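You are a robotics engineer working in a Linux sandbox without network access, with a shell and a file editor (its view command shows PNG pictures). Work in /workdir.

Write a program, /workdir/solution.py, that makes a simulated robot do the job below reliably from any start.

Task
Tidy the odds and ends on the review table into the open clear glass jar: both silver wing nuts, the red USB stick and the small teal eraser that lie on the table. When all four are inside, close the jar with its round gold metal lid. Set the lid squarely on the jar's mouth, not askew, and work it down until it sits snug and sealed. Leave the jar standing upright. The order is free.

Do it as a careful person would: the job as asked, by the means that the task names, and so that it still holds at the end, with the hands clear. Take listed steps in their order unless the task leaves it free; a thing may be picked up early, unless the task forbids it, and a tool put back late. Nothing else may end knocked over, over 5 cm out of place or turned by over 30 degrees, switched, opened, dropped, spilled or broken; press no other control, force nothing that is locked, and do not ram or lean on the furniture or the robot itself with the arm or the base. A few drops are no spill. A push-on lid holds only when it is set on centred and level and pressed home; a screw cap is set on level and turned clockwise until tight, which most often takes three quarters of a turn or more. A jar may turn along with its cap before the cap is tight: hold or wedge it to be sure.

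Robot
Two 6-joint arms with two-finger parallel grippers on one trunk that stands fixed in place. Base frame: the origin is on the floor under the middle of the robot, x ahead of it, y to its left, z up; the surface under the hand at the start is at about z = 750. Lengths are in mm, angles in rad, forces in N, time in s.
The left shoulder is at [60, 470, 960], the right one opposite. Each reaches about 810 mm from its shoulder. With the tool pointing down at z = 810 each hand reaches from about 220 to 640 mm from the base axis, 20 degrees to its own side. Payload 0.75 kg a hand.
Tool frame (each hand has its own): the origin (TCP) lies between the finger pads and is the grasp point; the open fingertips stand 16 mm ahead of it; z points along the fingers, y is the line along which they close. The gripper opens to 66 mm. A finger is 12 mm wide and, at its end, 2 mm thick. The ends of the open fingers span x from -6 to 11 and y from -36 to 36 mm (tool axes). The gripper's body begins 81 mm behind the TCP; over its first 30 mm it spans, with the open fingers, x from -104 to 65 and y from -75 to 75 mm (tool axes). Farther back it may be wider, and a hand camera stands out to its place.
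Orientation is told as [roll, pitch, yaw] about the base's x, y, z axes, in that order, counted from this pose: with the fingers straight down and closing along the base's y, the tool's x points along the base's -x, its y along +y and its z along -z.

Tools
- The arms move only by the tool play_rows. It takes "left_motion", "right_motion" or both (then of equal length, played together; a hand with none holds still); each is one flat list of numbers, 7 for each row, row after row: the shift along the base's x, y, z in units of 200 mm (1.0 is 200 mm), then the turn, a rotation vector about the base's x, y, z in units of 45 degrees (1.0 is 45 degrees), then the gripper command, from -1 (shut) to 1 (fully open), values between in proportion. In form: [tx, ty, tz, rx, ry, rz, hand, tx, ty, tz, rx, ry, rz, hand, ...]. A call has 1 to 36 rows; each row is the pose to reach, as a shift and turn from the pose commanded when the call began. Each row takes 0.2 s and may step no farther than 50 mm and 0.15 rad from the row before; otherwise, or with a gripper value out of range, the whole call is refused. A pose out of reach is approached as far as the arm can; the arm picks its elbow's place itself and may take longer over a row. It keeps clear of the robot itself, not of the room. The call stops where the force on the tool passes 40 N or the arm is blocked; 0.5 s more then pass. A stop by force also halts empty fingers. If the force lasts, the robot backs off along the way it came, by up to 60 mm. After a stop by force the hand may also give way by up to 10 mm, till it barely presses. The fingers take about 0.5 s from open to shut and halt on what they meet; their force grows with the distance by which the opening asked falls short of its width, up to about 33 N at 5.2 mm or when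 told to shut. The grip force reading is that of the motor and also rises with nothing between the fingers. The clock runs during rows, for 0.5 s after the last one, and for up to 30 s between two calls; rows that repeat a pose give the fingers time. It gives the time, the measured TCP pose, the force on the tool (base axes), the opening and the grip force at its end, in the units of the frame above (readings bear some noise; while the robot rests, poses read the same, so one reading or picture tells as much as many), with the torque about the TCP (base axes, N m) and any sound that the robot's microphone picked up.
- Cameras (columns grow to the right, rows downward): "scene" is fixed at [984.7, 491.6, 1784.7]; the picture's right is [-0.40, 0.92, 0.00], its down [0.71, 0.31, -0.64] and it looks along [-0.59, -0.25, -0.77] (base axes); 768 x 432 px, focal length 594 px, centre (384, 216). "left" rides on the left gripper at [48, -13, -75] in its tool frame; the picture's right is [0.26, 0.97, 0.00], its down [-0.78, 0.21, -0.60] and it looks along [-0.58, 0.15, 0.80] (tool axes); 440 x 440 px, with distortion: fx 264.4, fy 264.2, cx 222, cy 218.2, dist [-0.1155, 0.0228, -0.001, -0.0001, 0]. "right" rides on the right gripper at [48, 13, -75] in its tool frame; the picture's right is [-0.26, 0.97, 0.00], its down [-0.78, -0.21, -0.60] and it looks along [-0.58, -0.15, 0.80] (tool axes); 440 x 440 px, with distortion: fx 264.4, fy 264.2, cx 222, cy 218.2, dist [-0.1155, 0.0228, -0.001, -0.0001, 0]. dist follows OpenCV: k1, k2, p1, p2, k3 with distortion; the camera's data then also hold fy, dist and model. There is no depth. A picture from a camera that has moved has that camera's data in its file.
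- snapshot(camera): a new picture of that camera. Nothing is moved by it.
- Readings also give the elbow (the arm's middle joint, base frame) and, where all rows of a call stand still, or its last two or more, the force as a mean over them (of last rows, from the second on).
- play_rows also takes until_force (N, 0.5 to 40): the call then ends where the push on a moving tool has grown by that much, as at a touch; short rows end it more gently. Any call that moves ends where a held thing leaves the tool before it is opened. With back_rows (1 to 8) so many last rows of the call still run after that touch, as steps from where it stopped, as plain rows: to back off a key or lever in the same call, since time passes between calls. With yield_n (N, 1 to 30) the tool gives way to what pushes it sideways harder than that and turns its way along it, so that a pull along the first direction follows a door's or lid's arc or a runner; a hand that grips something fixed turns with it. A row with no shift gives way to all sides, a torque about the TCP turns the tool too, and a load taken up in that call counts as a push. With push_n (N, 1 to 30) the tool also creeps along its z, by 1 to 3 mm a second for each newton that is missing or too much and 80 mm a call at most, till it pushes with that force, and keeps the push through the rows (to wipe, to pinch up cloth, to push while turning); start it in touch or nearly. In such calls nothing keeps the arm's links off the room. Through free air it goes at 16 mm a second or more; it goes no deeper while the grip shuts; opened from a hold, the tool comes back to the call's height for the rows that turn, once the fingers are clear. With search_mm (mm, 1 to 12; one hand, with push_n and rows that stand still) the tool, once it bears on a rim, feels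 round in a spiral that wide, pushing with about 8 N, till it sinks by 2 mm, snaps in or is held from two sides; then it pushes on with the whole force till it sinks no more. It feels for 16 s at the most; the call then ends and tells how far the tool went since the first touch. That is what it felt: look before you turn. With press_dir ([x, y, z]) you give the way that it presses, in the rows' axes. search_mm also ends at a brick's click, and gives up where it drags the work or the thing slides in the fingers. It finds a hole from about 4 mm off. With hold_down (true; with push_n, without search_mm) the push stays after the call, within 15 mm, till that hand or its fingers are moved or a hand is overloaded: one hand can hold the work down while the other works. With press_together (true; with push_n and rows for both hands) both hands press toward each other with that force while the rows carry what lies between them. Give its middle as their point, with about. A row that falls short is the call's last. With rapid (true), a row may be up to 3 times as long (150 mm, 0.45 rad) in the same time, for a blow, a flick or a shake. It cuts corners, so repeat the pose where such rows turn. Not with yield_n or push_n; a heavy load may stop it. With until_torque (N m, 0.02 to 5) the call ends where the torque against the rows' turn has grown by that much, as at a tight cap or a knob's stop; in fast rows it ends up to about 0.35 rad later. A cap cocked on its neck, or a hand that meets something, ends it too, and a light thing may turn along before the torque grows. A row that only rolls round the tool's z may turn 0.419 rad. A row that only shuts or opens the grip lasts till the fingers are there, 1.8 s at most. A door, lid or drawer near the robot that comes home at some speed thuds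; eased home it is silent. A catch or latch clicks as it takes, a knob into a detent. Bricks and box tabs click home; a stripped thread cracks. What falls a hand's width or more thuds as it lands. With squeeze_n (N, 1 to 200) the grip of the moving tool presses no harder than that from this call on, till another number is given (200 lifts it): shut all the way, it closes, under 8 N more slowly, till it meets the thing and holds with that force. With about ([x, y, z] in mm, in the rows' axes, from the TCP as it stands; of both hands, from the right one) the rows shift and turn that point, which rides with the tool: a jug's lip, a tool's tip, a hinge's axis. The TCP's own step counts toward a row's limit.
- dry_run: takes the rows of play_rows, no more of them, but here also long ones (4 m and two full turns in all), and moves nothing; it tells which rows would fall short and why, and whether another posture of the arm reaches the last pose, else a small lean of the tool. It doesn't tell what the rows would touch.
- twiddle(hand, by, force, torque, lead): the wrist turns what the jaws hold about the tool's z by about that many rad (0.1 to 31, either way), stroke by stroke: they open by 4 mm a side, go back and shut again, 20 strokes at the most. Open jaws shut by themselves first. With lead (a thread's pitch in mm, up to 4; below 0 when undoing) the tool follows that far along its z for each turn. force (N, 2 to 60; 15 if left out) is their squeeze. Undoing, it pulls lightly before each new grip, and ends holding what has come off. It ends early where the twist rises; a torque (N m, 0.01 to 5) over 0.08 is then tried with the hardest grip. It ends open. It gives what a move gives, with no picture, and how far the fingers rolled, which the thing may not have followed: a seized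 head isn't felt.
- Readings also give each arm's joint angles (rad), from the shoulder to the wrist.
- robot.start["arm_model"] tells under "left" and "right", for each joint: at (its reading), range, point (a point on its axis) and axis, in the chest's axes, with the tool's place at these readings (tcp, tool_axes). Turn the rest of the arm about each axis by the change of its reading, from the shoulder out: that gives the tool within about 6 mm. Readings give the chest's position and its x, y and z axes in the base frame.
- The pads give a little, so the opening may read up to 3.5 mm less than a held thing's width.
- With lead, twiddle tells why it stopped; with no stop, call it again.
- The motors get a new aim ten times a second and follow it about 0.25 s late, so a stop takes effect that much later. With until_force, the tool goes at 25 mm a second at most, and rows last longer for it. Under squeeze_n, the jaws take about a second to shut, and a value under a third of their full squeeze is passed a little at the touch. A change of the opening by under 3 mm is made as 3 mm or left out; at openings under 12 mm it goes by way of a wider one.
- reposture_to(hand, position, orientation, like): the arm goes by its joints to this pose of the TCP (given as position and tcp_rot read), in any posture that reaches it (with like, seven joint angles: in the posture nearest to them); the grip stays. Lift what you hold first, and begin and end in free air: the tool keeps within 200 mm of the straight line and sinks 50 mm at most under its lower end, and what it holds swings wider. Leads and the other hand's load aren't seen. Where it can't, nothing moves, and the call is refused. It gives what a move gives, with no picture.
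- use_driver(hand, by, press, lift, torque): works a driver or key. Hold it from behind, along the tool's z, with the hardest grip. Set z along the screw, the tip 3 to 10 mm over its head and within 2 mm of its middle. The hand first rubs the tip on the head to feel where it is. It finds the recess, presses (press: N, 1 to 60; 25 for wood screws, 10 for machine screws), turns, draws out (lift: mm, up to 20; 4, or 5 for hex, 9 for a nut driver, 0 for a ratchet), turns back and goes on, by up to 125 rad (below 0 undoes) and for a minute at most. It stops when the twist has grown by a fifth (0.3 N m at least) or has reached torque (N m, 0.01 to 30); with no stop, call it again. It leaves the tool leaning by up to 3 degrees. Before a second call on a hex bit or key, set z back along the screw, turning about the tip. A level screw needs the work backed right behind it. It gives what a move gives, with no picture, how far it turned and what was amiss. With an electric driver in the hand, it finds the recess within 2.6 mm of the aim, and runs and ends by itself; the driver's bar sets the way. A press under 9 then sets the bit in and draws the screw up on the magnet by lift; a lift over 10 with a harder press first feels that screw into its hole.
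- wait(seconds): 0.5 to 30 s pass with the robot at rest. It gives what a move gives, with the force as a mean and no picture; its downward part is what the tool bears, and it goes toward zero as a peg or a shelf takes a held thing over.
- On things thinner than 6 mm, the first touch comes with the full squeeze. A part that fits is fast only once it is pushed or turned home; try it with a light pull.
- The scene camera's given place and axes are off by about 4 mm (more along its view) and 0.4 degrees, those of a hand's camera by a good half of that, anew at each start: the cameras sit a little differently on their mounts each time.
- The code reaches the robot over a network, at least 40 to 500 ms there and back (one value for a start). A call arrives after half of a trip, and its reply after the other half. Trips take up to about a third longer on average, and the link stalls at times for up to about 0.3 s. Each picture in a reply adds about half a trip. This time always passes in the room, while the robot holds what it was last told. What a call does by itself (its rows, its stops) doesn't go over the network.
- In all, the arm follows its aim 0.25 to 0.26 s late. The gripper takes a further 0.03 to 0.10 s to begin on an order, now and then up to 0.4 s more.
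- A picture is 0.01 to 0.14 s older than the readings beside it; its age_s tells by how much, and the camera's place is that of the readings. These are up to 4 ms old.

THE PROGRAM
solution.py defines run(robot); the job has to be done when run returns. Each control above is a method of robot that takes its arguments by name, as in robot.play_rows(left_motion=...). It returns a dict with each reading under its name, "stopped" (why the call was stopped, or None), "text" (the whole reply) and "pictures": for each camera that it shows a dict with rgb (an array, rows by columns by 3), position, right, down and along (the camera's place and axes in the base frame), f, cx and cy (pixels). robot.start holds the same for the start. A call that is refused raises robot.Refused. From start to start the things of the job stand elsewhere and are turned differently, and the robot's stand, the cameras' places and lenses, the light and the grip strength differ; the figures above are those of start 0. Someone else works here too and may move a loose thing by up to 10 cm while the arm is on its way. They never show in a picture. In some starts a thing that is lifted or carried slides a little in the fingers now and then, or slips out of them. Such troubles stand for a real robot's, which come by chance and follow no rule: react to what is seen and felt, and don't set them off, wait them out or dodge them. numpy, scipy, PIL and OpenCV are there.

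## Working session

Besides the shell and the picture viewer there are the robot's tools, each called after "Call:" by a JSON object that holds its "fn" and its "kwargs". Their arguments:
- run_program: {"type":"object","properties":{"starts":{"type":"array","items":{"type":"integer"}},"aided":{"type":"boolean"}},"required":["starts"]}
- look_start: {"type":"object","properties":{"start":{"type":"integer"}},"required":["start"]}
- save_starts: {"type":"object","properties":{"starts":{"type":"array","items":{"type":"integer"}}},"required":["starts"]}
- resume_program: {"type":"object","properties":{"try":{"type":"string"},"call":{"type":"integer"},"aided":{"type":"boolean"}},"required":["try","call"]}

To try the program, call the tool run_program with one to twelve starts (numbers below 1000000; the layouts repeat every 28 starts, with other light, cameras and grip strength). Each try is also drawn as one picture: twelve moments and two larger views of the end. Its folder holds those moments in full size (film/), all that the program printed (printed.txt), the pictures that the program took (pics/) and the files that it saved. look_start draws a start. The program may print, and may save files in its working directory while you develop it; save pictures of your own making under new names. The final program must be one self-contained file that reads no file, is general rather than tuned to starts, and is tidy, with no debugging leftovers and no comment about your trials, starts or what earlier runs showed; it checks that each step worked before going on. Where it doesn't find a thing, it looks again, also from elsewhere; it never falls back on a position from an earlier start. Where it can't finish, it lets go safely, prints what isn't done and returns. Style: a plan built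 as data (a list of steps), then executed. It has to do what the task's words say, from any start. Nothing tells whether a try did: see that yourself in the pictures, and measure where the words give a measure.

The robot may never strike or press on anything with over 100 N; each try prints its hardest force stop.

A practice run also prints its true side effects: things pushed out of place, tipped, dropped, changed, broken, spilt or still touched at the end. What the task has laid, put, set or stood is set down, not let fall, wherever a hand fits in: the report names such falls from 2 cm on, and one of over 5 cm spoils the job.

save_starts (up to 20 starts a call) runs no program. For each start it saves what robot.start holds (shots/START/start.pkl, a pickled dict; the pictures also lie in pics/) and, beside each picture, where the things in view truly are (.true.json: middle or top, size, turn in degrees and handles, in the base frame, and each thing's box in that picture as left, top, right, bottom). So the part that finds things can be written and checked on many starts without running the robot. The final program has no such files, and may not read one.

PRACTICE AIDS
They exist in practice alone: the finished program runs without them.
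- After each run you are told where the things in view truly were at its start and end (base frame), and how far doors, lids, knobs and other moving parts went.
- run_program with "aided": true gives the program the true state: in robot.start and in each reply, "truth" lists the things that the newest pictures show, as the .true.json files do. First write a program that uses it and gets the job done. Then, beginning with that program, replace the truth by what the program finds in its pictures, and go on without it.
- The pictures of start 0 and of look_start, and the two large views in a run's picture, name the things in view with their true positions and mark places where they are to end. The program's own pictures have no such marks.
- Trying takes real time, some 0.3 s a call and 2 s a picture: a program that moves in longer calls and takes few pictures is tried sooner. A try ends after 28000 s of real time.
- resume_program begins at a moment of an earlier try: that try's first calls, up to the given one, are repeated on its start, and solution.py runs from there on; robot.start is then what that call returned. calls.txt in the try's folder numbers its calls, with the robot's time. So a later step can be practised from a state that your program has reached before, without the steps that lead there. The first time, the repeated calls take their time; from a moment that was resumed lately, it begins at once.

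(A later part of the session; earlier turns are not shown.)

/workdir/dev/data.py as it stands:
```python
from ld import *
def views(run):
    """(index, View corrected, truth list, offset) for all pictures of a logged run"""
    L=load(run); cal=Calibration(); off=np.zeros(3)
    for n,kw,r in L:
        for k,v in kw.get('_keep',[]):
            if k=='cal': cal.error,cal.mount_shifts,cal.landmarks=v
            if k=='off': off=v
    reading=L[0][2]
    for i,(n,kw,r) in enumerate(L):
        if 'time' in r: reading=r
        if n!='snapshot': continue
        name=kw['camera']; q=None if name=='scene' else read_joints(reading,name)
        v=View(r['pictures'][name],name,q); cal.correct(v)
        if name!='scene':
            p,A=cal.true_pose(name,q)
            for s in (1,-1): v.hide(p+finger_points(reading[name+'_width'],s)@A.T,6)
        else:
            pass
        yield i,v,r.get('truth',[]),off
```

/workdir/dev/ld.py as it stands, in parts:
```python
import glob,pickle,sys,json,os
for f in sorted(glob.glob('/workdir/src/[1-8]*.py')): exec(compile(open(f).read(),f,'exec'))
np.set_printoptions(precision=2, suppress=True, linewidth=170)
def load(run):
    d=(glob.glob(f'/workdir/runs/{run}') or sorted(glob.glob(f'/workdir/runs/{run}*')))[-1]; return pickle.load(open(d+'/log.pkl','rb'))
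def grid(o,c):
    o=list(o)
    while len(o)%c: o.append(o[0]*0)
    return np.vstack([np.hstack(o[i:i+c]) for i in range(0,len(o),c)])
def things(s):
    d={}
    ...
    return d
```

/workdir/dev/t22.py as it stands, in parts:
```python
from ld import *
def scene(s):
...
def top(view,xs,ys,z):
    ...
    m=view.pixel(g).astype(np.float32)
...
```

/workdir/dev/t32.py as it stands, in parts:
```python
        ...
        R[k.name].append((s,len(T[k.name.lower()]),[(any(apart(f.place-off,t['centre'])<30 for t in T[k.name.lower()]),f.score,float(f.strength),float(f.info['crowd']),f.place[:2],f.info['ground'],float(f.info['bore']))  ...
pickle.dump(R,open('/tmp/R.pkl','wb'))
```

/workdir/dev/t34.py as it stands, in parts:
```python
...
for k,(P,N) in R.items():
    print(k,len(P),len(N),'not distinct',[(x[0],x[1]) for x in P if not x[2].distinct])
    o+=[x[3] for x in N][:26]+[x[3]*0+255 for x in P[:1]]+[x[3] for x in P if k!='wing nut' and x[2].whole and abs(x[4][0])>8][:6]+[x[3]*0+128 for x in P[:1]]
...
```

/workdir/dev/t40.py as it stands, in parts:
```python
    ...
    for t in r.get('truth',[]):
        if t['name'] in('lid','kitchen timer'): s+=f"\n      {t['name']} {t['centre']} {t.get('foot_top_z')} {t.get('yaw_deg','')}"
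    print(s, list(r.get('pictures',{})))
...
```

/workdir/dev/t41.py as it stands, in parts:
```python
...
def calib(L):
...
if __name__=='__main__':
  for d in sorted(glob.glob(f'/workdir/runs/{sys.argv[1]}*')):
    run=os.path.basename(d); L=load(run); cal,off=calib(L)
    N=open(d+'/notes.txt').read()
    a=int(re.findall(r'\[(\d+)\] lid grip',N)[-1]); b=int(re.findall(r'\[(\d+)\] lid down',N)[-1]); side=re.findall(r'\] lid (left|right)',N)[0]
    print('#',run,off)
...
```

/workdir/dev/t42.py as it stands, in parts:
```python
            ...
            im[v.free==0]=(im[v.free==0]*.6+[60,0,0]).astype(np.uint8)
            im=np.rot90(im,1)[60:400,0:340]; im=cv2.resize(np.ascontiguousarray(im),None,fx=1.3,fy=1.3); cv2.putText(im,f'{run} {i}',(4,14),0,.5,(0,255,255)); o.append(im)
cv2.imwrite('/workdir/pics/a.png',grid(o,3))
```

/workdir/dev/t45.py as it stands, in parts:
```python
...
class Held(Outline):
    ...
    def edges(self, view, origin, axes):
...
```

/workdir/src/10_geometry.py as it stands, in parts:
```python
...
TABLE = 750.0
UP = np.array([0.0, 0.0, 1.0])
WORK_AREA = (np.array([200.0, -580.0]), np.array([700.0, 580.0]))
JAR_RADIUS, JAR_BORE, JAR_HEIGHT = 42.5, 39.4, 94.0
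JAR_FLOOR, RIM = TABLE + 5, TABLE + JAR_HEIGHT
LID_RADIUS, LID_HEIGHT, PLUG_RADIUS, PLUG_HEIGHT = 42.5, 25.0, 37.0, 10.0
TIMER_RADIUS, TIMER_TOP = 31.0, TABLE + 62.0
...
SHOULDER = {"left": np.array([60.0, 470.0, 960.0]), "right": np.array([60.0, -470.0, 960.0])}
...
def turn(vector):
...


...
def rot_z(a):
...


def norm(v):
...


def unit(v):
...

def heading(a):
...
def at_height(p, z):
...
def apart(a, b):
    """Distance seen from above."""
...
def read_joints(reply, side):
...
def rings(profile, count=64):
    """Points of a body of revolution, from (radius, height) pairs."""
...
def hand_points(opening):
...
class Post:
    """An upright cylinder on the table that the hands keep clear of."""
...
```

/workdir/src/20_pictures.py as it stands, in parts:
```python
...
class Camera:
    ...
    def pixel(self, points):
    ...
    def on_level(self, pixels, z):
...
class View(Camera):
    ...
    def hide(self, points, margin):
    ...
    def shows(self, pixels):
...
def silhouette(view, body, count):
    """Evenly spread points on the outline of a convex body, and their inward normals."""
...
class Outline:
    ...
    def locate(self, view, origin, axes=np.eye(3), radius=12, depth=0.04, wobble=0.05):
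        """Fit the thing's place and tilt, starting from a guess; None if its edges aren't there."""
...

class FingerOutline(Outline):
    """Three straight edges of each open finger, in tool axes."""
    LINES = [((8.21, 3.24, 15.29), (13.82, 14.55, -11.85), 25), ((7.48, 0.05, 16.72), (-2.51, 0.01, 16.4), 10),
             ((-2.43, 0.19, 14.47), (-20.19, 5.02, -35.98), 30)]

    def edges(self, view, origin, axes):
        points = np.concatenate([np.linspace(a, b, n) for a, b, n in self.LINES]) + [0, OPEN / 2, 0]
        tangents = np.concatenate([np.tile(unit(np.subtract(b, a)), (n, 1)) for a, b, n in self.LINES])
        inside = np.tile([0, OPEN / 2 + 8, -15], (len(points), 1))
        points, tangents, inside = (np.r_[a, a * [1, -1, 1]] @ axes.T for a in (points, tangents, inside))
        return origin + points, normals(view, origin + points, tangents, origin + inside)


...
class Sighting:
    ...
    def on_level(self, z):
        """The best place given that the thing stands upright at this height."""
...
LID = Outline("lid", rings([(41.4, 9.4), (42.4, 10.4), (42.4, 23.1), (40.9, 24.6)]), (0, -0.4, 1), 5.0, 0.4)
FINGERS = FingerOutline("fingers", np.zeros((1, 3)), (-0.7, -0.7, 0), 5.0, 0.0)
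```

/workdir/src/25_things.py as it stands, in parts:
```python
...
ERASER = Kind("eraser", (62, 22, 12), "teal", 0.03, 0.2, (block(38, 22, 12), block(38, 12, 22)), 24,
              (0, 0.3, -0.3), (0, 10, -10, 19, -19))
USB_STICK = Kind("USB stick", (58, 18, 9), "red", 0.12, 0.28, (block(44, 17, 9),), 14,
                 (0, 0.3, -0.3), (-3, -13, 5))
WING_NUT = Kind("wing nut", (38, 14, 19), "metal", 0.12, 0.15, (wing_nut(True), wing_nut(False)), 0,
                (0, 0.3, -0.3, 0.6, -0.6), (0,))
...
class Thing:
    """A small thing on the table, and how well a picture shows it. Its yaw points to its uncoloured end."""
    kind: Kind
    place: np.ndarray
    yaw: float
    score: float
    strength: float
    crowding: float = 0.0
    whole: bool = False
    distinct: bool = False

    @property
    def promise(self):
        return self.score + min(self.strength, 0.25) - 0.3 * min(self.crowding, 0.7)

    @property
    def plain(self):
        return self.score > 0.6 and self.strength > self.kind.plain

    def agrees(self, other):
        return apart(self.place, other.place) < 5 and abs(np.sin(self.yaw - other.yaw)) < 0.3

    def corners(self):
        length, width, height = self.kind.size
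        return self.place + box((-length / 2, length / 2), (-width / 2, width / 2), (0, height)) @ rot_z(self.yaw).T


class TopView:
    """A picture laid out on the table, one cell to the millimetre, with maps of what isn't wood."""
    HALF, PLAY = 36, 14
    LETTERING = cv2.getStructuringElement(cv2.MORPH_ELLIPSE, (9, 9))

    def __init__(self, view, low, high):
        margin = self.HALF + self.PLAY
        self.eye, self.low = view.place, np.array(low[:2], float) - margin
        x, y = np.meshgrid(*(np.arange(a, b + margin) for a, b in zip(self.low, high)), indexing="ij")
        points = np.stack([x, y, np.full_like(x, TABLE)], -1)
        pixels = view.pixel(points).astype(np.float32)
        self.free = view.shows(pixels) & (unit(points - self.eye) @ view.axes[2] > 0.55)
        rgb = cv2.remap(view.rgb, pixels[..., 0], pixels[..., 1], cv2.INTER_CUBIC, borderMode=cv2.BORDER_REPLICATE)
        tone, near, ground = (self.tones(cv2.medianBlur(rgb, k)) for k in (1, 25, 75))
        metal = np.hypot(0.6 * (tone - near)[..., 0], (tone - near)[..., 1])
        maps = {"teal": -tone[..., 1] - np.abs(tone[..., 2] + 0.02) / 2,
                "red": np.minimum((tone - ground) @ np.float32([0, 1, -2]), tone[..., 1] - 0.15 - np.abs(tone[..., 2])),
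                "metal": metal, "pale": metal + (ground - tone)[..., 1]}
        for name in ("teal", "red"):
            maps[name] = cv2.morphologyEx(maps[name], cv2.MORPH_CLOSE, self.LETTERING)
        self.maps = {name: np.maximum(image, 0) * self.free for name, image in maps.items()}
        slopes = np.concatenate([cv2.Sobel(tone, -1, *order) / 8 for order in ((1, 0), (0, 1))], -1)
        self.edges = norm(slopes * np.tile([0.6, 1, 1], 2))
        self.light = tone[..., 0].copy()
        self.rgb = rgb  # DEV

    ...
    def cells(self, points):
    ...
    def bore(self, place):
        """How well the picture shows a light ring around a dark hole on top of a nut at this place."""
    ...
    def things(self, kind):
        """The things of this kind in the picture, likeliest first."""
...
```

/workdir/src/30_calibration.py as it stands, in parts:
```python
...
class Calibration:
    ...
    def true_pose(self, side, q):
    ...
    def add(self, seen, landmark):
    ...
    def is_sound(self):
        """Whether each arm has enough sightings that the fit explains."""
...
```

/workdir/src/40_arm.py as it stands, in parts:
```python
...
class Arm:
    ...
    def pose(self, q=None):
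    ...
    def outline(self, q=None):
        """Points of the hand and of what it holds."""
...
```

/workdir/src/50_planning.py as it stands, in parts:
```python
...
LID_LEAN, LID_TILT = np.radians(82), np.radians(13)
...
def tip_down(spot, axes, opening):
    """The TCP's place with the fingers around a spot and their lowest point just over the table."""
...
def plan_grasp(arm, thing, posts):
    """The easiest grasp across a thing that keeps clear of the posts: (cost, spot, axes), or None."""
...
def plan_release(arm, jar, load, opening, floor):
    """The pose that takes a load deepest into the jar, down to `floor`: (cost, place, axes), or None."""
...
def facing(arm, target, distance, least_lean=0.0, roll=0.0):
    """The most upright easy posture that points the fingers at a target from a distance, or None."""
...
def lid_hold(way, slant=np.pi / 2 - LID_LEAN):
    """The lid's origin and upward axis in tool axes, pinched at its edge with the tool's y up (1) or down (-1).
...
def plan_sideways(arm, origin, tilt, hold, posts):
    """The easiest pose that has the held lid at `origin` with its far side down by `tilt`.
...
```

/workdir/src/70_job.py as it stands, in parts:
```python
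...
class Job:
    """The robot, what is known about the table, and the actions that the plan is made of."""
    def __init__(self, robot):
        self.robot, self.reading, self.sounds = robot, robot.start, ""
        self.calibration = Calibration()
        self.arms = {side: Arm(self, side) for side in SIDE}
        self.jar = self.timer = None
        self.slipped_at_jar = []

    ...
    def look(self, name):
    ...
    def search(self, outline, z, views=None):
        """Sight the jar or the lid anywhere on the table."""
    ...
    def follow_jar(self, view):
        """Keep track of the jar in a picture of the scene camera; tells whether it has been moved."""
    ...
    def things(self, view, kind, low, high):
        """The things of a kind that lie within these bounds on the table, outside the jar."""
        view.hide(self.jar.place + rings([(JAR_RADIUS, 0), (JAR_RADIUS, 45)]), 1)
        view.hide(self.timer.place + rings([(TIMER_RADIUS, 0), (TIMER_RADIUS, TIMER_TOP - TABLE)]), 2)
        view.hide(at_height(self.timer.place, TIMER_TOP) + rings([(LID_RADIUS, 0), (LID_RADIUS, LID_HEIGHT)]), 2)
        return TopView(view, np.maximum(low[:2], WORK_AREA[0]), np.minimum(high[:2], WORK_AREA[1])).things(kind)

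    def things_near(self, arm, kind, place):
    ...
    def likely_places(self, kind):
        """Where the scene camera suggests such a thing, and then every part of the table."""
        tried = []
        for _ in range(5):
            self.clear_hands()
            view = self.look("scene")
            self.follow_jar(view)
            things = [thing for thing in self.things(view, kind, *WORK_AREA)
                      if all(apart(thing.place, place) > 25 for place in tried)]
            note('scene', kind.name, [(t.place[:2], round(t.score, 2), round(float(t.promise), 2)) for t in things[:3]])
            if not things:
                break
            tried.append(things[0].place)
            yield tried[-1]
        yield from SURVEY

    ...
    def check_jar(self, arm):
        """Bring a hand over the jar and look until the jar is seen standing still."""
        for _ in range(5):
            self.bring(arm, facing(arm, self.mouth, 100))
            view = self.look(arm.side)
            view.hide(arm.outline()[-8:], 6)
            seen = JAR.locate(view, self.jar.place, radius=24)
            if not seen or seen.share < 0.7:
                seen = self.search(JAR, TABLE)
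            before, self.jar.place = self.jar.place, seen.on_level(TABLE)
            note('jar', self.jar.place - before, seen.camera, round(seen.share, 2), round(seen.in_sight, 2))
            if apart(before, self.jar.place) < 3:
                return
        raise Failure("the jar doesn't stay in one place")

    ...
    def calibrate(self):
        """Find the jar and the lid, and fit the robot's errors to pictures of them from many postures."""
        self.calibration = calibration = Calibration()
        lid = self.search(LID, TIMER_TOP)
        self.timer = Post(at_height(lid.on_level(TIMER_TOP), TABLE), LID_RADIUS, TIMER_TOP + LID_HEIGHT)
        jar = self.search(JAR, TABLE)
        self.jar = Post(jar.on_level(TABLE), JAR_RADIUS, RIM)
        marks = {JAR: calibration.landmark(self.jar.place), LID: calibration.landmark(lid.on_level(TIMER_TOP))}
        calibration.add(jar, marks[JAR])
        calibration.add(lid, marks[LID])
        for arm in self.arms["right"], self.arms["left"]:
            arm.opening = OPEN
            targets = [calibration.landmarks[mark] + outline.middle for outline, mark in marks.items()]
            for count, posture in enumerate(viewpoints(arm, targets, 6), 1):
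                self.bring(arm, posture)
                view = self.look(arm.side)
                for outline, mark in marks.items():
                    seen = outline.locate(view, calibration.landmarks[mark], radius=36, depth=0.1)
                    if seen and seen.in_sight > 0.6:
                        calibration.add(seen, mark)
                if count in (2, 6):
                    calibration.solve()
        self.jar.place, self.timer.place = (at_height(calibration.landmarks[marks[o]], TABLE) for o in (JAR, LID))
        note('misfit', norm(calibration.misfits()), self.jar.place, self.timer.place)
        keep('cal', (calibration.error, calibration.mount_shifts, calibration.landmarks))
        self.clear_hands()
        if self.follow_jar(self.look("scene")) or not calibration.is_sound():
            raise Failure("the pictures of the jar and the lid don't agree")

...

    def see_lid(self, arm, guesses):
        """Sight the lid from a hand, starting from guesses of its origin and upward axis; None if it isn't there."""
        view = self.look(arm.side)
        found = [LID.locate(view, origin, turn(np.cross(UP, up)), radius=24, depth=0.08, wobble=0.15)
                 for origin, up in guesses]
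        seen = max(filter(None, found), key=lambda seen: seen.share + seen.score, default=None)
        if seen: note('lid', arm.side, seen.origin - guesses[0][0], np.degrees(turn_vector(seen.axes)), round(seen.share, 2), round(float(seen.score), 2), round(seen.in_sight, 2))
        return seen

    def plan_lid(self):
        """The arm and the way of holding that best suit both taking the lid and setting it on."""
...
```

View /workdir/pics/a.png

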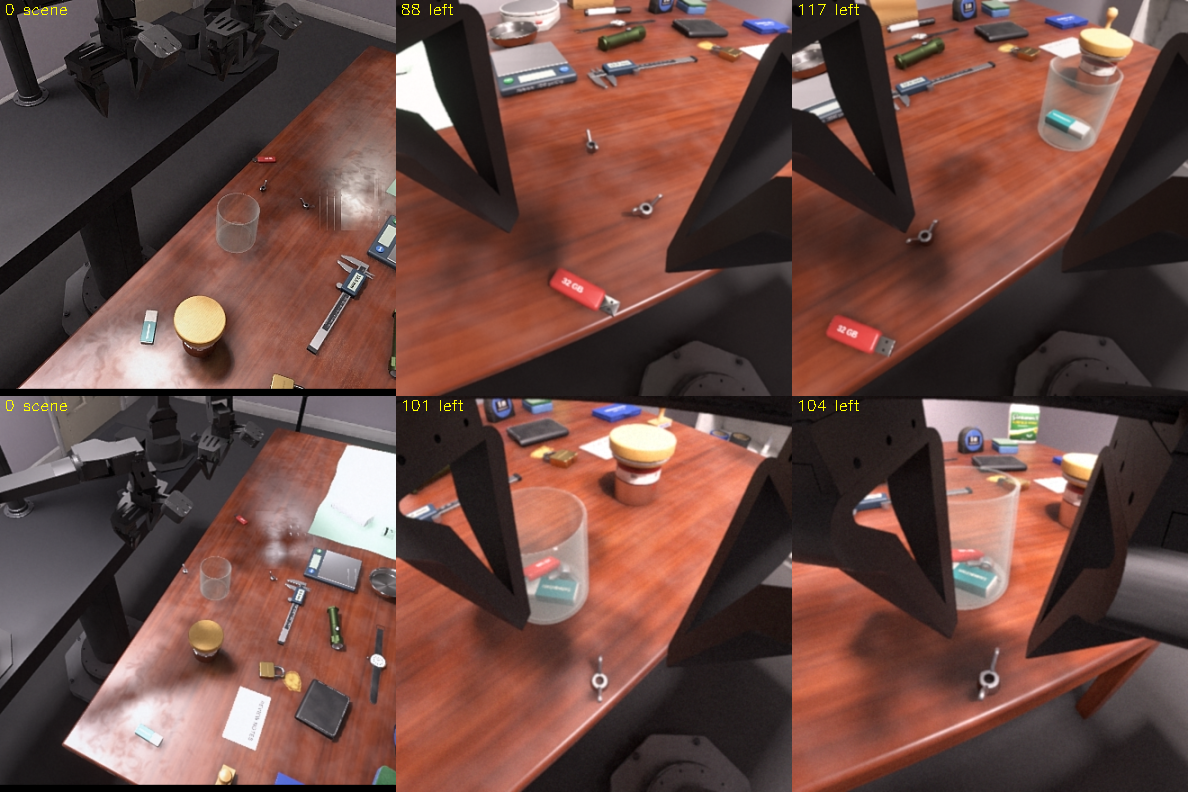

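```bash
cd /workdir; python3 - <<'EOF'
p='src/25_things.py'; s=open(p).read()
s=s.replace('''class TopView:
''','''def table_edge(view):
    """How far ahead the table's near edge runs: where the picture turns to the wood's red most sharply."""
    x, y = np.meshgrid(np.arange(140.0, 440), np.arange(-300.0, 400, 10), indexing="ij")
    pixels = view.pixel(np.stack([x, y, np.full_like(x, TABLE)], -1)).astype(np.float32)
    red = np.median(cv2.remap(view.colour[..., 1], pixels[..., 0], pixels[..., 1], cv2.INTER_LINEAR), axis=1)
    return x[4 + np.argmax(red[8:] - red[:-8]), 0]


class TopView:
''')
s=s.replace('''    def __init__(self, view, low, high):
''','''    def __init__(self, view, low, high, edge):
''')
s=s.replace('''        points = np.stack([x, y, np.full_like(x, TABLE)], -1)
        pixels = view.pixel(points).astype(np.float32)
        self.free = view.shows(pixels) & (unit(points - self.eye) @ view.axes[2] > 0.55)
''','''        points = np.stack([np.maximum(x, edge + 7), y, np.full_like(x, TABLE)], -1)
        pixels = view.pixel(points).astype(np.float32)
        self.free = view.shows(pixels) & (unit(points - self.eye) @ view.axes[2] > 0.55) & (x > edge + 6)
''')
open(p,'w').write(s)
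EOF
cd dev; cat > t48.py <<'EOF'
from t22 import *
E=[]
for s in range(40):
    v=scene(s); T=things(s)
    lid=max(LID.search(v,TIMER_TOP),key=lambda f:f.score).on_level(TIMER_TOP)
    E.append(table_edge(v)-lid[0])
print(np.round(E))
print([min(t['centre'][0] for k in ('wing nut','usb stick','eraser') for t in things(s)[k])-things(s)['lid'][0]['centre'][0] for s in range(28)])
print([min(t['centre'][1] for k in ('wing nut','usb stick','eraser') for t in things(s)[k])-things(s)['lid'][0]['centre'][1] for s in range(28)])
EOF
python3 t48.py
cat > hv.py <<'EOF'
from data import *
from t41 import calib
def handviews(pattern):
  for run in sorted(os.path.basename(d) for d in glob.glob('../runs/'+pattern)):
    L=load(run); c0=[i for i,(n,kw,r) in enumerate(L) if any(k=='cal' for k,v in kw.get('_keep',[]))][-1]
    cal,off=calib(L); timer=at_height(cal.landmarks[1],TABLE)
    N=open(f'../runs/{run}/notes.txt').read(); import re
    near={int(i) for i in re.findall(r'\[(\d+)\] near',N)}
    edge=None; seen=set()
    for i,v,T,_ in views(run):
        if v.name=='scene':
            if i>c0 and edge is None: edge=table_edge(v)
            continue
        if i not in near: continue
        key=(v.name,)+tuple(np.round(v.place/6))+tuple(sorted(t['name']+str(t['centre']) for t in T))
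        if key in seen: continue
        seen.add(key)
        jar=[t for t in T if t['name']=='glass storage jar']
        if jar: v.hide(at_height(jar[0]['centre'],TABLE)+off+rings([(JAR_RADIUS,0),(JAR_RADIUS,45)]),1)
        v.hide(timer+rings([(31,0),(31,62)]),2); v.hide(at_height(timer,TIMER_TOP)+rings([(42.5,0),(42.5,25)]),2)
        c=v.on_level(np.array([222,130.]),TABLE)
        yield run,i,v,T,off,TopView(v,np.maximum(c[:2]-140,WORK_AREA[0]),np.minimum(c[:2]+140,WORK_AREA[1]),edge),jar
EOF
cat > t49.py <<'EOF'
from hv import *
R={k.name:([],[],[]) for k in (ERASER,USB_STICK,WING_NUT)}
for run,i,v,T,off,tv,jar in handviews(sys.argv[1]):
        for k in (ERASER,USB_STICK,WING_NUT):
          if any(t['name']==k.name.lower() and 800<t['foot_top_z'][1] for t in T): continue
          F=tv.things(k)
          TT=[t for t in T if t['name']==k.name.lower() and not (jar and apart(t['centre'],jar[0]['centre'])<45)]
          def crop(place,label):
            kk=np.round(tv.cells(at_height(place,TABLE+7))).astype(int); c=np.pad(tv.rgb*tv.free[...,None],((190,190),(190,190),(0,0)))[kk[0]+140:kk[0]+240,kk[1]+140:kk[1]+240][...,::-1].copy()
            c=cv2.resize(c,(100,100)); cv2.putText(c,label,(1,9),0,.33,(0,255,255)); cv2.putText(c,f'{run[9:]} {i}',(1,97),0,.33,(0,255,255)); return c
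          for t in TT:
            c=np.array(t['centre'])+off
            if norm(c-v.place)<260 and v.shows(v.pixel(c)) and unit(c-v.place)@v.axes[2]>.75 and not any(f.plain and apart(f.place,c)<20 for f in F):
                f=[f for f in F if apart(f.place,c)<20]
                R[k.name][2].append((run,i,crop(c,f'{f[0].score:.2f} {f[0].strength:.2f}' if f else 'none')))
          for f in F:
            if not f.plain: continue
            ts=[t for t in TT if apart(np.array(t['centre'])+off,f.place)<30]
            f.b=tv.bore(f.place)
            err=ts and ((f.place-ts[0]['centre']-off)[:2]@rot_z(f.yaw)[:2,:2])
            R[k.name][0 if ts else 1].append((run,i,f,crop(f.place,f'{k.name[0]} {f.score:.2f} {f.crowding:.2f} {f.b:.2f}'),err))
pickle.dump(R,open('/tmp/R.pkl','wb'))
o=[]
for k,(P,N,M) in R.items():
    E=np.array([x[4] for x in P if x[2].whole])
    print(k,'true',len(P),'false',len(N),'missed',len(M),'err sd',E.std(0),'max',abs(E).max(0),'true scores',np.percentile([x[2].score for x in P],[0,5,50]))
    print('   not distinct',[(x[0][9:],x[1],round(x[2].score,2),int(x[2].whole)) for x in P if not x[2].distinct])
    print('   false scores',np.sort([x[2].score for x in N])[::-1][:8],'distinct',[(x[0][9:],x[1],round(x[2].score,2),int(x[2].whole)) for x in N if x[2].distinct])
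    o+=[x[3] for x in N if x[2].distinct][:12]+[P[0][3]*0+255]+[x[3] for x in P if not x[2].distinct][:12]+[P[0][3]*0+128]+[x[2] for x in M][:12]+[P[0][3]*0+60]
cv2.imwrite('/workdir/pics/a.png',grid(o,13))
EOF
time python3 t49.py '01[236]*'
```

```text
[-185. -188. -189. -189. -184. -187. -193. -189. -187. -189. -193. -186. -186. -192. -186. -189. -202. -182. -182. -191. -187. -188. -182. -187. -188. -189. -190. -189.
 -187. -192. -184. -189. -191. -182. -185. -188. -191. -184. -180. -190.]
[-170.0, -126.0, -106.0, -116.0, -114.0, -153.0, -62.0, -160.0, -110.0, -100.0, -143.0, -143.0, -103.0, -126.0, -148.0, -142.0, -92.0, -113.0, -134.0, -135.0, -58.0, -149.0, -80.0, -148.0, -116.0, -162.0, -129.0, -117.0]
[-243.0, -138.0, -215.0, -230.0, -76.0, -96.0, -189.0, -207.0, -85.0, -80.0, -129.0, -98.0, -167.0, -177.0, -83.0, -121.0, -10.0, -216.0, -259.0, -231.0, -173.0, -13.0, -90.0, -231.0, -89.0, -37.0, -194.0, -207.0]
eraser true 26 false 1 missed 1 err sd [1.4  0.86] max [4.3 1.7] true scores [0.79 0.9  0.95]
   not distinct []
   false scores [0.68] distinct []
USB stick true 36 false 0 missed 0 err sd [1.54 1.46] max [4.46 4.64] true scores [0.95 0.95 0.97]
   not distinct []
   false scores [] distinct []
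wing nut true 102 false 100 missed 0 err sd [1.55 1.65] max [5.01 4.19] true scores [0.72 0.77 0.87]
   not distinct [('48', 54, 0.72, 0), ('58', 54, 0.81, 0)]
   false scores [0.87 0.84 0.8  0.8  0.8  0.8  0.79 0.79] distinct [('55', 64, 0.87, 1)]
real	0m44.046s
user	0m37.979s
sys	0m1.414s
```

View /workdir/pics/a.png

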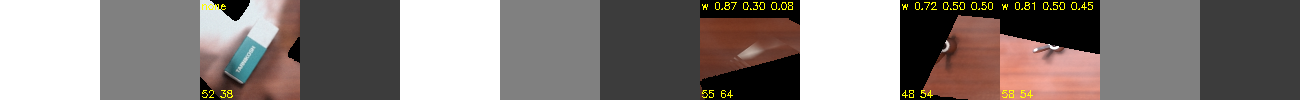

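```bash
cd /workdir/dev; cat > t50.py <<'EOF'
from t45 import *
o=[]
for run,i,v,p,A,mid,sag in D:
    if (run[:3],run[9:],i) not in (('016','51',140),('016','51',151),('016','54',134),('016','54',144),('016','52',149),('014','50',49)): continue
    holds=[lid_hold(np.sign(A[2,1]),s) for s in (.04,.14,.25)]
    F=[LID.locate(v,p+A@(h[0]+[0,0,2]),turn(np.cross(UP,A@h[1])),radius=24,depth=.08,wobble=.15) for h in holds]
    print(run,i,mid,[f and (np.round((f.origin+12.5*f.axes[:,2]-p)@A-mid,1),round(float(f.share),2),round(float(f.score),2)) for f in F])
    s=max(filter(None,F),key=lambda s:s.share+s.score)
    im=cv2.resize(v.rgb[...,::-1],None,fx=2,fy=2,interpolation=cv2.INTER_CUBIC)
    for x,y in v.pixel(LID.edges(v,s.origin,s.axes)[0]): cv2.circle(im,(int(2*x+1),int(2*y+1)),1,(255,0,0),-1)
    im=np.ascontiguousarray(np.rot90(im,1)[290:590,40:520]); cv2.putText(im,f'{run} {i}',(4,14),0,.5,(0,0,255)); o.append(im)
cv2.imwrite('/workdir/pics/a.png',grid(o,3))
EOF
python3 t50.py
```

```text
014_start50 49 [ 3.32  0.61 43.53] [(array([ 0.1, -0. ,  3.6]), 0.9, 0.55), None, None]
016_start51 140 [ 2.97  1.26 44.21] [(array([-0.3, -0.3,  6.6]), 0.89, 0.56), None, None]
016_start51 151 [ 2.5   2.12 44.24] [(array([ 0.2, -0.7,  5.2]), 0.89, 0.57), None, None]
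016_start52 149 [ 1.07  2.76 48.86] [(array([ 1. , -0.9, -1.1]), 0.88, 0.46), None, None]
016_start54 134 [ 1.51  0.76 44.48] [(array([-0.7, -0.2,  4.5]), 0.8, 0.52), (array([  0.5,  -1.5, -14.8]), 0.61, 0.41), None]
016_start54 144 [ 1.45  0.18 43.95] [(array([-0.4, -0. ,  7.3]), 0.79, 0.52), (array([-0.2, -1.2,  4.8]), 0.73, 0.43), None]
```

View /workdir/pics/a.png

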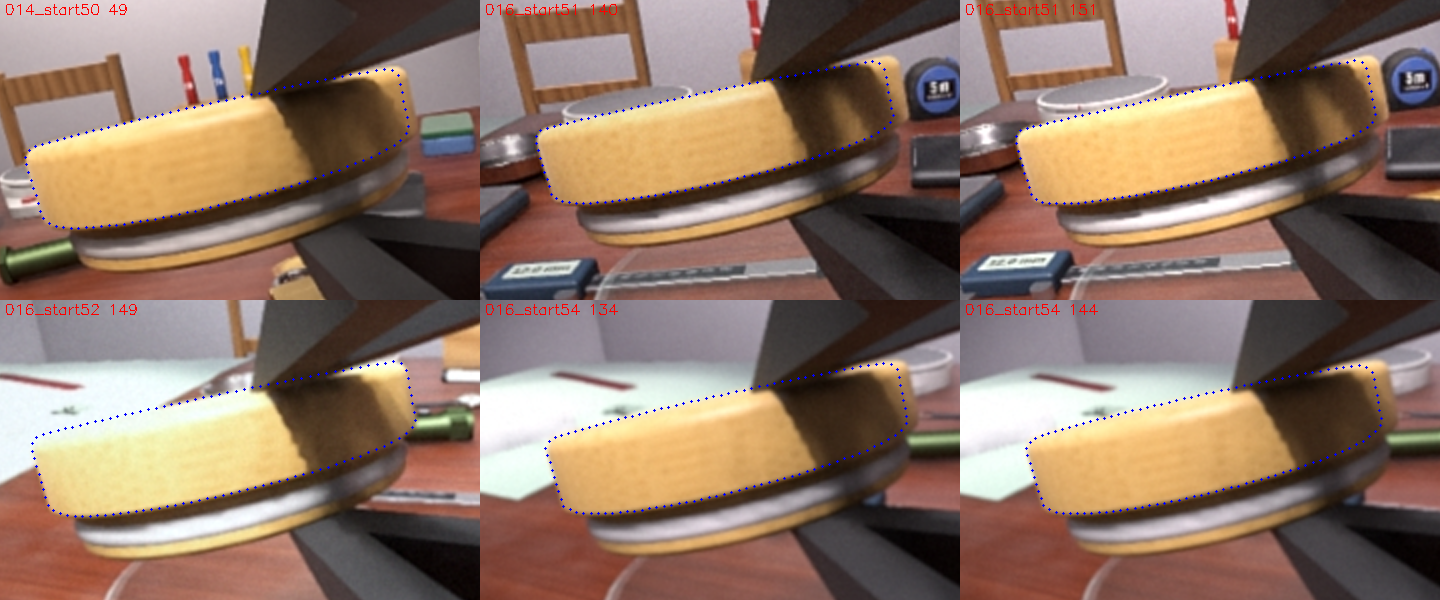

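```bash
cd /workdir/dev; cat > t51.py <<'EOF'
from t45 import *
D=[d for d in D if d[0][:3]!='013' or d[0][9:]=='47']
cap=lambda z:[(41.4,z),(42.4,z+1),(42.4,23.1),(40.9,24.6)]
whole=lambda r,z:[(r-1,z),(r,z+1),(42.4,10.8),(42.4,23.1),(40.9,24.6)]
V={'plain':(Outline,cap(9.4)),'cap10':(Outline,cap(10.0)),'cap10.5':(Outline,cap(10.5)),'held10':(Held,cap(10.)),'held10.5':(Held,cap(10.5)),
   'w36':(Outline,whole(36,0)),'w37':(Outline,whole(37,0)),'w37-.4':(Outline,whole(37,-.4)),'hw37':(Held,whole(37,0))}
for name,(C,prof) in V.items():
    O=C('lid',rings(prof),LID.tint,5,.4); E=[]; sh=[]; miss=0
    for run,i,v,p,A,mid,sag in D:
        v.edge_maps={}
        holds=[lid_hold(np.sign(A[2,1]),s) for s in (.04,.14)]
        F=[O.locate(v,p+A@(h[0]+[0,0,2]),turn(np.cross(UP,A@h[1])),radius=24,depth=.08,wobble=.15) for h in holds]
        s=max(filter(None,F),key=lambda s:s.share+s.score,default=None)
        if s is None: miss+=1; continue
        E.append((s.origin+12.5*s.axes[:,2]-p)@A-mid); sh.append(s.share)
    E=np.array(E); print(name,len(D),'miss',miss,'med',np.median(E,0),'sd',E.std(0),'z worst',np.sort(E[:,2])[[0,1,2,-3,-2,-1]],'share',np.percentile(sh,[0,50]))
EOF
python3 t51.py
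```

```text
plain 39 miss 0 med [-0.14  0.27  0.37] sd [0.51 0.61 1.95] z worst [-1.06 -1.05 -0.71  5.17  6.57  7.27] share [0.79 0.89]
cap10 39 miss 0 med [-0.03  0.14  0.32] sd [0.5  0.61 2.18] z worst [-6.62 -2.3  -1.14  5.01  6.55  6.62] share [0.77 0.88]
cap10.5 39 miss 0 med [ 0.03 -0.03  0.07] sd [0.5  0.6  2.87] z worst [-10.73  -7.35  -7.03   0.74   0.77   0.92] share [0.74 0.88]
held10 39 miss 0 med [-0.13  0.12  0.35] sd [0.5  0.72 0.52] z worst [-1.05 -0.94 -0.68  0.93  1.01  1.09] share [0.76 0.91]
held10.5 39 miss 0 med [-0.07 -0.13  0.31] sd [0.5  0.77 0.61] z worst [-1.02 -0.92 -0.54  1.    1.02  2.65] share [0.66 0.89]
w36 39 miss 0 med [-0.06 -0.07  0.34] sd [0.53 0.91 3.18] z worst [-4.77 -4.39 -3.79  7.77  9.46 13.25] share [0.61 0.72]
w37 39 miss 1 med [-0.06  0.12  0.25] sd [0.51 0.6  0.88] z worst [-4.42 -1.05 -1.03  0.78  1.    1.07] share [0.65 0.75]
w37-.4 39 miss 0 med [-0.03  0.33  0.26] sd [0.5  0.68 0.56] z worst [-1.43 -1.17 -1.02  0.72  0.95  0.97] share [0.62 0.76]
hw37 39 miss 0 med [-0.09  0.09  0.36] sd [0.51 0.64 0.53] z worst [-1.04 -0.96 -0.68  1.01  1.04  1.37] share [0.69 0.84]
```

```bash
cd /workdir; python3 - <<'EOF'
p='src/20_pictures.py'; s=open(p).read()
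s=s.replace('''class FingerOutline(Outline):''','''class EdgeOnOutline(Outline):
    """A disc seen edge-on shows its distance by its two short sides, so these get most of the points."""

    def edges(self, view, origin, axes):
        points, inward = silhouette(view, origin + self.body @ axes.T, 330)
        chosen = (np.abs((points - origin) @ axes[:, 2] - self.middle[2]) < 5.5) | (np.arange(330) % 5 == 0)
        return points[chosen], inward[chosen]


class FingerOutline(Outline):''')
s=s.replace('''FINGERS = FingerOutline(''','''HELD_LID = EdgeOnOutline("lid", rings([(41.4, 10), (42.4, 11), (42.4, 23.1), (40.9, 24.6)]), LID.tint, 5.0, 0.4)
FINGERS = FingerOutline(''')
open(p,'w').write(s)
p='src/70_job.py'; s=open(p).read()
s=s.replace("def see_lid(self, arm, guesses):","def see_lid(self, arm, guesses):")
s=s.replace('''        view = self.look(arm.side)
        found = [LID.locate(view, origin, turn(np.cross(UP, up)), radius=24, depth=0.08, wobble=0.15)''','''        view, outline = self.look(arm.side), HELD_LID if arm.held else LID
        found = [outline.locate(view, origin, turn(np.cross(UP, up)), radius=24, depth=0.08, wobble=0.15)''')
s=s.replace("self.jar = self.timer = None\n","self.jar = self.timer = self.edge = None\n")
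s=s.replace('''        return TopView(view, np.maximum(low[:2], WORK_AREA[0]), np.minimum(high[:2], WORK_AREA[1])).things(kind)
''','''        low, high = np.maximum(low[:2], WORK_AREA[0]), np.minimum(high[:2], WORK_AREA[1])
        return TopView(view, low, high, self.edge).things(kind)
''')
s=s.replace('''        if self.follow_jar(self.look("scene")) or not calibration.is_sound():
''','''        view = self.look("scene")
        self.edge = table_edge(view)
        if self.follow_jar(view) or not calibration.is_sound():
''')
open(p,'w').write(s)
EOF
cd dev; cat t30.py | head -40; cat > fake.py <<'EOF'
from ld import *
def note(*a): pass
def keep(*a): pass
class FakeRobot:
    def __init__(s,st): s.start=st
def fakejob(jar,timer):
    st=pickle.load(open('/workdir/shots/0/start.pkl','rb')); j=Job(FakeRobot(st))
    j.jar=Post(at_height(jar,TABLE),JAR_RADIUS,RIM); j.timer=Post(at_height(timer,TABLE),LID_RADIUS,TIMER_TOP+LID_HEIGHT); return j
EOF
cat > t52.py <<'EOF'
from fake import *
for d in range(640,830,15):
    j=fakejob(SHOULDER['left'][:2]+d*heading(-.9)[:2],(500,-500)); a=j.arms['left']
    f=facing(a,j.mouth,100); out=[]
    for k in (ERASER,USB_STICK,WING_NUT):
        th=Thing(k,np.array([400,300,TABLE]),0.3,1,1); _,spot,A=plan_grasp(a,th,[]); p=tip_down(spot,A,k.opening)
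        r=plan_release(a,j.jar.place,(th.corners()-p)@A,k.size[1]+7,JAR_FLOOR+25)
        out.append(r and (round(float(np.degrees(np.arccos(-r[2][2,2])))),round(float((r[1]+((th.corners()-p)@A)@r[2].T)[:,2].min()-JAR_FLOOR))))
    pl=SHOULDER['left']+d*heading(-.9); pl[2]=TABLE
    print(d,f is not None and round(float(np.degrees(np.arccos(-a.pose(f)[1][2,2])))),out,'look',facing(a,pl,135) is not None,'grasp',[plan_grasp(a,Thing(WING_NUT,pl,y,1,1),[]) is not None for y in (-.9,0,.67)])
EOF
python3 t52.py
```

```text
import ld
exec(open('job0.py').read(),ld.__dict__)
from ld import *
class R: start=pickle.load(open('/workdir/shots/0/start.pkl','rb'))
job=Job(R)
for s in range(28):
    T=things(s); jar=at_height(T['glass storage jar'][0]['centre'],TABLE); lid=at_height(T['lid'][0]['centre'],TIMER_TOP)
    line=f'{s:2d} {jar[:2]} {lid[:2]}'
    for side in SIDE:
      for way in (1,-1):
        arm=job.arms[side]; h=lid_hold(way)
        a=plan_sideways(arm,lid,0,h,[(jar,JAR_RADIUS,TABLE,RIM)]); b=plan_sideways(arm,at_height(jar,RIM-1),LID_TILT,h,[(lid,TIMER_RADIUS,TABLE,TIMER_TOP)])
        line+=f' |{side[0]}{way:+d}'
        for o,t in ((a,lid),(b,jar)):
            if o is None: line+=' ---'; continue
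            q=arm.solve(o[1],o[2]); line+=f' {o[0]:.1f} s{np.degrees(np.arctan2(o[3][1],o[3][0])-bearing(side,t)):.0f} e{np.degrees(q[2]):.0f}'
    print(line)
640 20 [(25, 58), (25, 61), (30, 58)] look True grasp [True, True, True]
655 24 [(30, 58), (30, 61), (35, 61)] look True grasp [True, True, True]
670 28 [(35, 58), (35, 61), (40, 64)] look True grasp [True, True, True]
685 28 [(40, 61), (40, 64), (45, 67)] look True grasp [True, True, True]
700 32 [(45, 61), (45, 64), (45, 67)] look True grasp [True, True, True]
715 36 [(50, 61), (50, 67), (50, 67)] look True grasp [True, True, False]
730 40 [(55, 64), (50, 67), (55, 70)] look True grasp [False, False, False]
745 40 [(55, 64), (60, 70), (60, 73)] look True grasp [False, False, False]
760 44 [(60, 76), (60, 79), None] look True grasp [False, False, False]
775 48 [None, None, None] look True grasp [False, False, False]
790 52 [None, None, None] look True grasp [False, False, False]
805 52 [None, None, None] look True grasp [False, False, False]
820 56 [None, None, None] look True grasp [False, False, False]
```

```bash
cd /workdir/dev; cat > t53.py <<'EOF'
from fake import *
rng=np.random.default_rng(1); n=0; bad=[]
for s in range(28):
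    T=things(s); jar0=np.array(T['glass storage jar'][0]['centre'][:2]); lid=np.array(T['lid'][0]['centre'][:2])
    for k in range(9):
        jar=jar0+(k>0)*rng.uniform(50,100)*heading(rng.uniform(0,7))[:2]
        if apart(jar,lid)<92 or jar[0]<lid[0]-190+45 or jar[0]>lid[0]+70: continue
        j=fakejob(jar,lid); n+=1
        try: j.plan_lid()
        except Failure:
            L=at_height(lid,TIMER_TOP)
            take=[plan_sideways(a,L,0,lid_hold(w),[j.jar]) is not None for a in j.arms.values() for w in (1,-1)]
            put=[plan_sideways(a,j.mouth,LID_TILT,lid_hold(w,.04),[Post(L,TIMER_RADIUS,TIMER_TOP)]) is not None for a in j.arms.values() for w in (1,-1)]
            bad.append(1); print(s,k,np.round(jar),lid,np.round(jar-lid),np.int_(take),np.int_(put))
print(n,len(bad))
EOF
time python3 t53.py
```

```text
189 0
real	0m16.402s
user	0m15.636s
sys	0m0.150s
```

```bash
cd /workdir/dev; cat > t54.py <<'EOF'
from t41 import *
for d in sorted(glob.glob(f'/workdir/runs/{sys.argv[1]}*')):
    run=os.path.basename(d); L=load(run); cal,off=calib(L); N=open(d+'/notes.txt').read()
    out=[]
    G=[(int(a),s) for a,s in re.findall(r'\[(\d+)\] grip (\w+) True',N)]+[(int(a),re.findall(r'\] lid (left|right)',N)[0]) for a in re.findall(r'\[(\d+)\] lid grip',N)]
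    E=[int(a) for a in re.findall(r'\[(\d+)\] (?:release|lid down)',N)]
    for a,side in G:
        b=min([e for e in E if e>a],default=a); tr=[]
        for i in range(a,b+1):
            r=L[i][2]
            if 'time' not in r: continue
            p,A=cal.true_pose(side,read_joints(r,side))
            c=[(np.array(t['centre'])+off-p)@A for t in r.get('truth',[]) if t['name'] in ('eraser','usb stick','wing nut','lid')]
            c=[x for x in c if norm(x)<60]
            if c: tr.append((i,min(c,key=norm),r[side+'_width']))
        if not tr: continue
        dd=[(v[0],np.round(v[1]-u[1]),u[2],v[2]) for u,v in zip(tr,tr[1:]) if norm(v[1]-u[1])>3]
        out.append(f'{a}:z{tr[0][1][2]:.0f}'+(str(dd).replace('array','') if dd else ''))
    print(run,*out)
EOF
python3 t54.py '01[346]'
```

```text
013_start45 43:z10 65:z11 86:z7 115:z15[(116, ([-3.,  5.,  6.]), 1.8, 33.6)] 130:z9 147:z47
013_start46 43:z11[(45, ([1., 2., 2.]), 20.9, 20.9)] 69:z11 89:z6 119:z8 137:z50[(151, ([-0., -1., -6.]), 36.5, 34.4)] 152:z47
013_start47 43:z11[(54, ([-11.,  54.,  25.]), 41.0, 41.6), (56, ([  2.,  -0., -24.]), 41.6, 41.6)] 57:z10 98:z11 122:z7 141:z6 160:z46
013_start48 42:z11[(44, ([-1., -0.,  4.]), 20.8, 20.8)] 62:z11 84:z7 106:z6 125:z46
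014_start46 42:z45[(45, ([ 2., -1.,  6.]), 24.4, 23.9)]
014_start48 42:z44
014_start49 44:z46
014_start50 46:z44
016_start51 44:z11[(46, ([-1., -2.,  2.]), 20.9, 20.9)] 65:z11 90:z7 112:z6 134:z44
016_start52 46:z11 70:z11[(72, ([ 4.,  1., -0.]), 16.8, 16.8)] 92:z6 111:z8 140:z47
016_start53 74:z16 444:z7 464:z7
016_start54 44:z11 64:z12[(66, ([-0., -3.,  4.]), 16.6, 16.6)] 83:z6 105:z6 127:z44
016_start55 43:z12 75:z12 97:z6 119:z7 139:z44
016_start56 42:z10[(44, ([-3., -2., -2.]), 21.0, 21.0)] 61:z11 81:z10
016_start57 73:z12 94:z12 117:z6 139:z7 162:z45
016_start58 42:z12[(44, ([ 1., -2.,  6.]), 20.9, 20.7)] 61:z10[(63, ([ 4., -2.,  2.]), 16.8, 16.8)] 90:z4[(92, ([ 2., -4.,  4.]), 11.5, 11.5)] 116:z6[(118, ([3., 4., 3.]), 11.5, 11.5)] 138:z44
```

```bash
cd /workdir/dev; cat > t55.py <<'EOF'
from fake import *
for d in (520,600,680,740):
    j=fakejob(SHOULDER['left'][:2]+d*heading(-.9)[:2],(500,-500)); a=j.arms['left']
    for k in (ERASER,USB_STICK,WING_NUT):
      out=[]
      for pos,yaw in (((400,300),.3),((400,300),1.2),((560,200),-.5),((560,200),1.)):
        th=Thing(k,np.array([*pos,TABLE]),yaw,1,1); _,spot,A=plan_grasp(a,th,[]); p=tip_down(spot,A,k.opening)
        load=(th.corners()-p)@A
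        r=plan_release(a,j.jar.place,load,k.size[1]+7,JAR_FLOOR+25)
        P=r[1]+load@r[2].T; F=r[1]+hand_points(k.size[1]+7)@r[2].T; F=F[F[:,2]<RIM+3]
        out.append(f"lean {np.degrees(np.arccos(-r[2][2,2])):.0f} low {P[:,2].min()-JAR_FLOOR:.0f} mid {P[:,2].mean()-JAR_FLOOR:.0f} rl {norm(P[:,:2]-j.jar.place[:2]).max():.0f} rf {norm(F[:,:2]-j.jar.place[:2]).max() if len(F) else 0:.0f}")
      print(d,k.name[:3],' | '.join(out))
EOF
python3 t55.py
```

```text
520 era lean 0 low 58 mid 64 rl 33 rf 34 | lean 0 low 58 mid 64 rl 33 rf 34 | lean 0 low 52 mid 63 rl 34 rf 34 | lean 0 low 58 mid 64 rl 33 rf 34
520 USB lean 0 low 55 mid 60 rl 33 rf 35 | lean 0 low 55 mid 60 rl 34 rf 35 | lean 0 low 49 mid 58 rl 33 rf 33 | lean 0 low 55 mid 60 rl 33 rf 35
520 win lean 0 low 52 mid 62 rl 21 rf 33 | lean 0 low 52 mid 62 rl 21 rf 33 | lean 0 low 46 mid 59 rl 22 rf 35 | lean 0 low 52 mid 62 rl 21 rf 33
600 era lean 20 low 58 mid 74 rl 35 rf 35 | lean 20 low 58 mid 74 rl 35 rf 35 | lean 15 low 64 mid 73 rl 34 rf 34 | lean 20 low 58 mid 74 rl 35 rf 35
600 USB lean 15 low 58 mid 70 rl 35 rf 32 | lean 15 low 52 mid 64 rl 35 rf 35 | lean 15 low 61 mid 68 rl 35 rf 35 | lean 15 low 58 mid 70 rl 35 rf 32
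600 win lean 20 low 52 mid 67 rl 34 rf 34 | lean 20 low 52 mid 67 rl 34 rf 34 | lean 20 low 55 mid 68 rl 34 rf 34 | lean 20 low 52 mid 67 rl 34 rf 34
680 era lean 40 low 61 mid 86 rl 33 rf 33 | lean 40 low 61 mid 86 rl 33 rf 33 | lean 40 low 67 mid 88 rl 32 rf 28 | lean 40 low 61 mid 86 rl 33 rf 33
680 USB lean 40 low 64 mid 86 rl 32 rf 32 | lean 40 low 58 mid 80 rl 32 rf 32 | lean 35 low 64 mid 80 rl 35 rf 35 | lean 40 low 64 mid 86 rl 32 rf 32
680 win lean 40 low 64 mid 83 rl 34 rf 30 | lean 40 low 64 mid 83 rl 34 rf 30 | lean 40 low 64 mid 82 rl 34 rf 31 | lean 40 low 64 mid 83 rl 34 rf 30
740 era lean 55 low 64 mid 93 rl 31 rf 25 | lean 55 low 64 mid 93 rl 31 rf 25 | lean 55 low 67 mid 93 rl 31 rf 27 | lean 55 low 64 mid 93 rl 31 rf 25
740 USB lean 55 low 67 mid 93 rl 33 rf 26 | lean 60 low 64 mid 91 rl 29 rf 106 | lean 55 low 70 mid 94 rl 32 rf 25 | lean 55 low 67 mid 93 rl 33 rf 26
740 win lean 60 low 73 mid 94 rl 33 rf 111 | lean 60 low 73 mid 94 rl 33 rf 111 | lean 55 low 73 mid 93 rl 29 rf 105 | lean 60 low 73 mid 94 rl 33 rf 111
```

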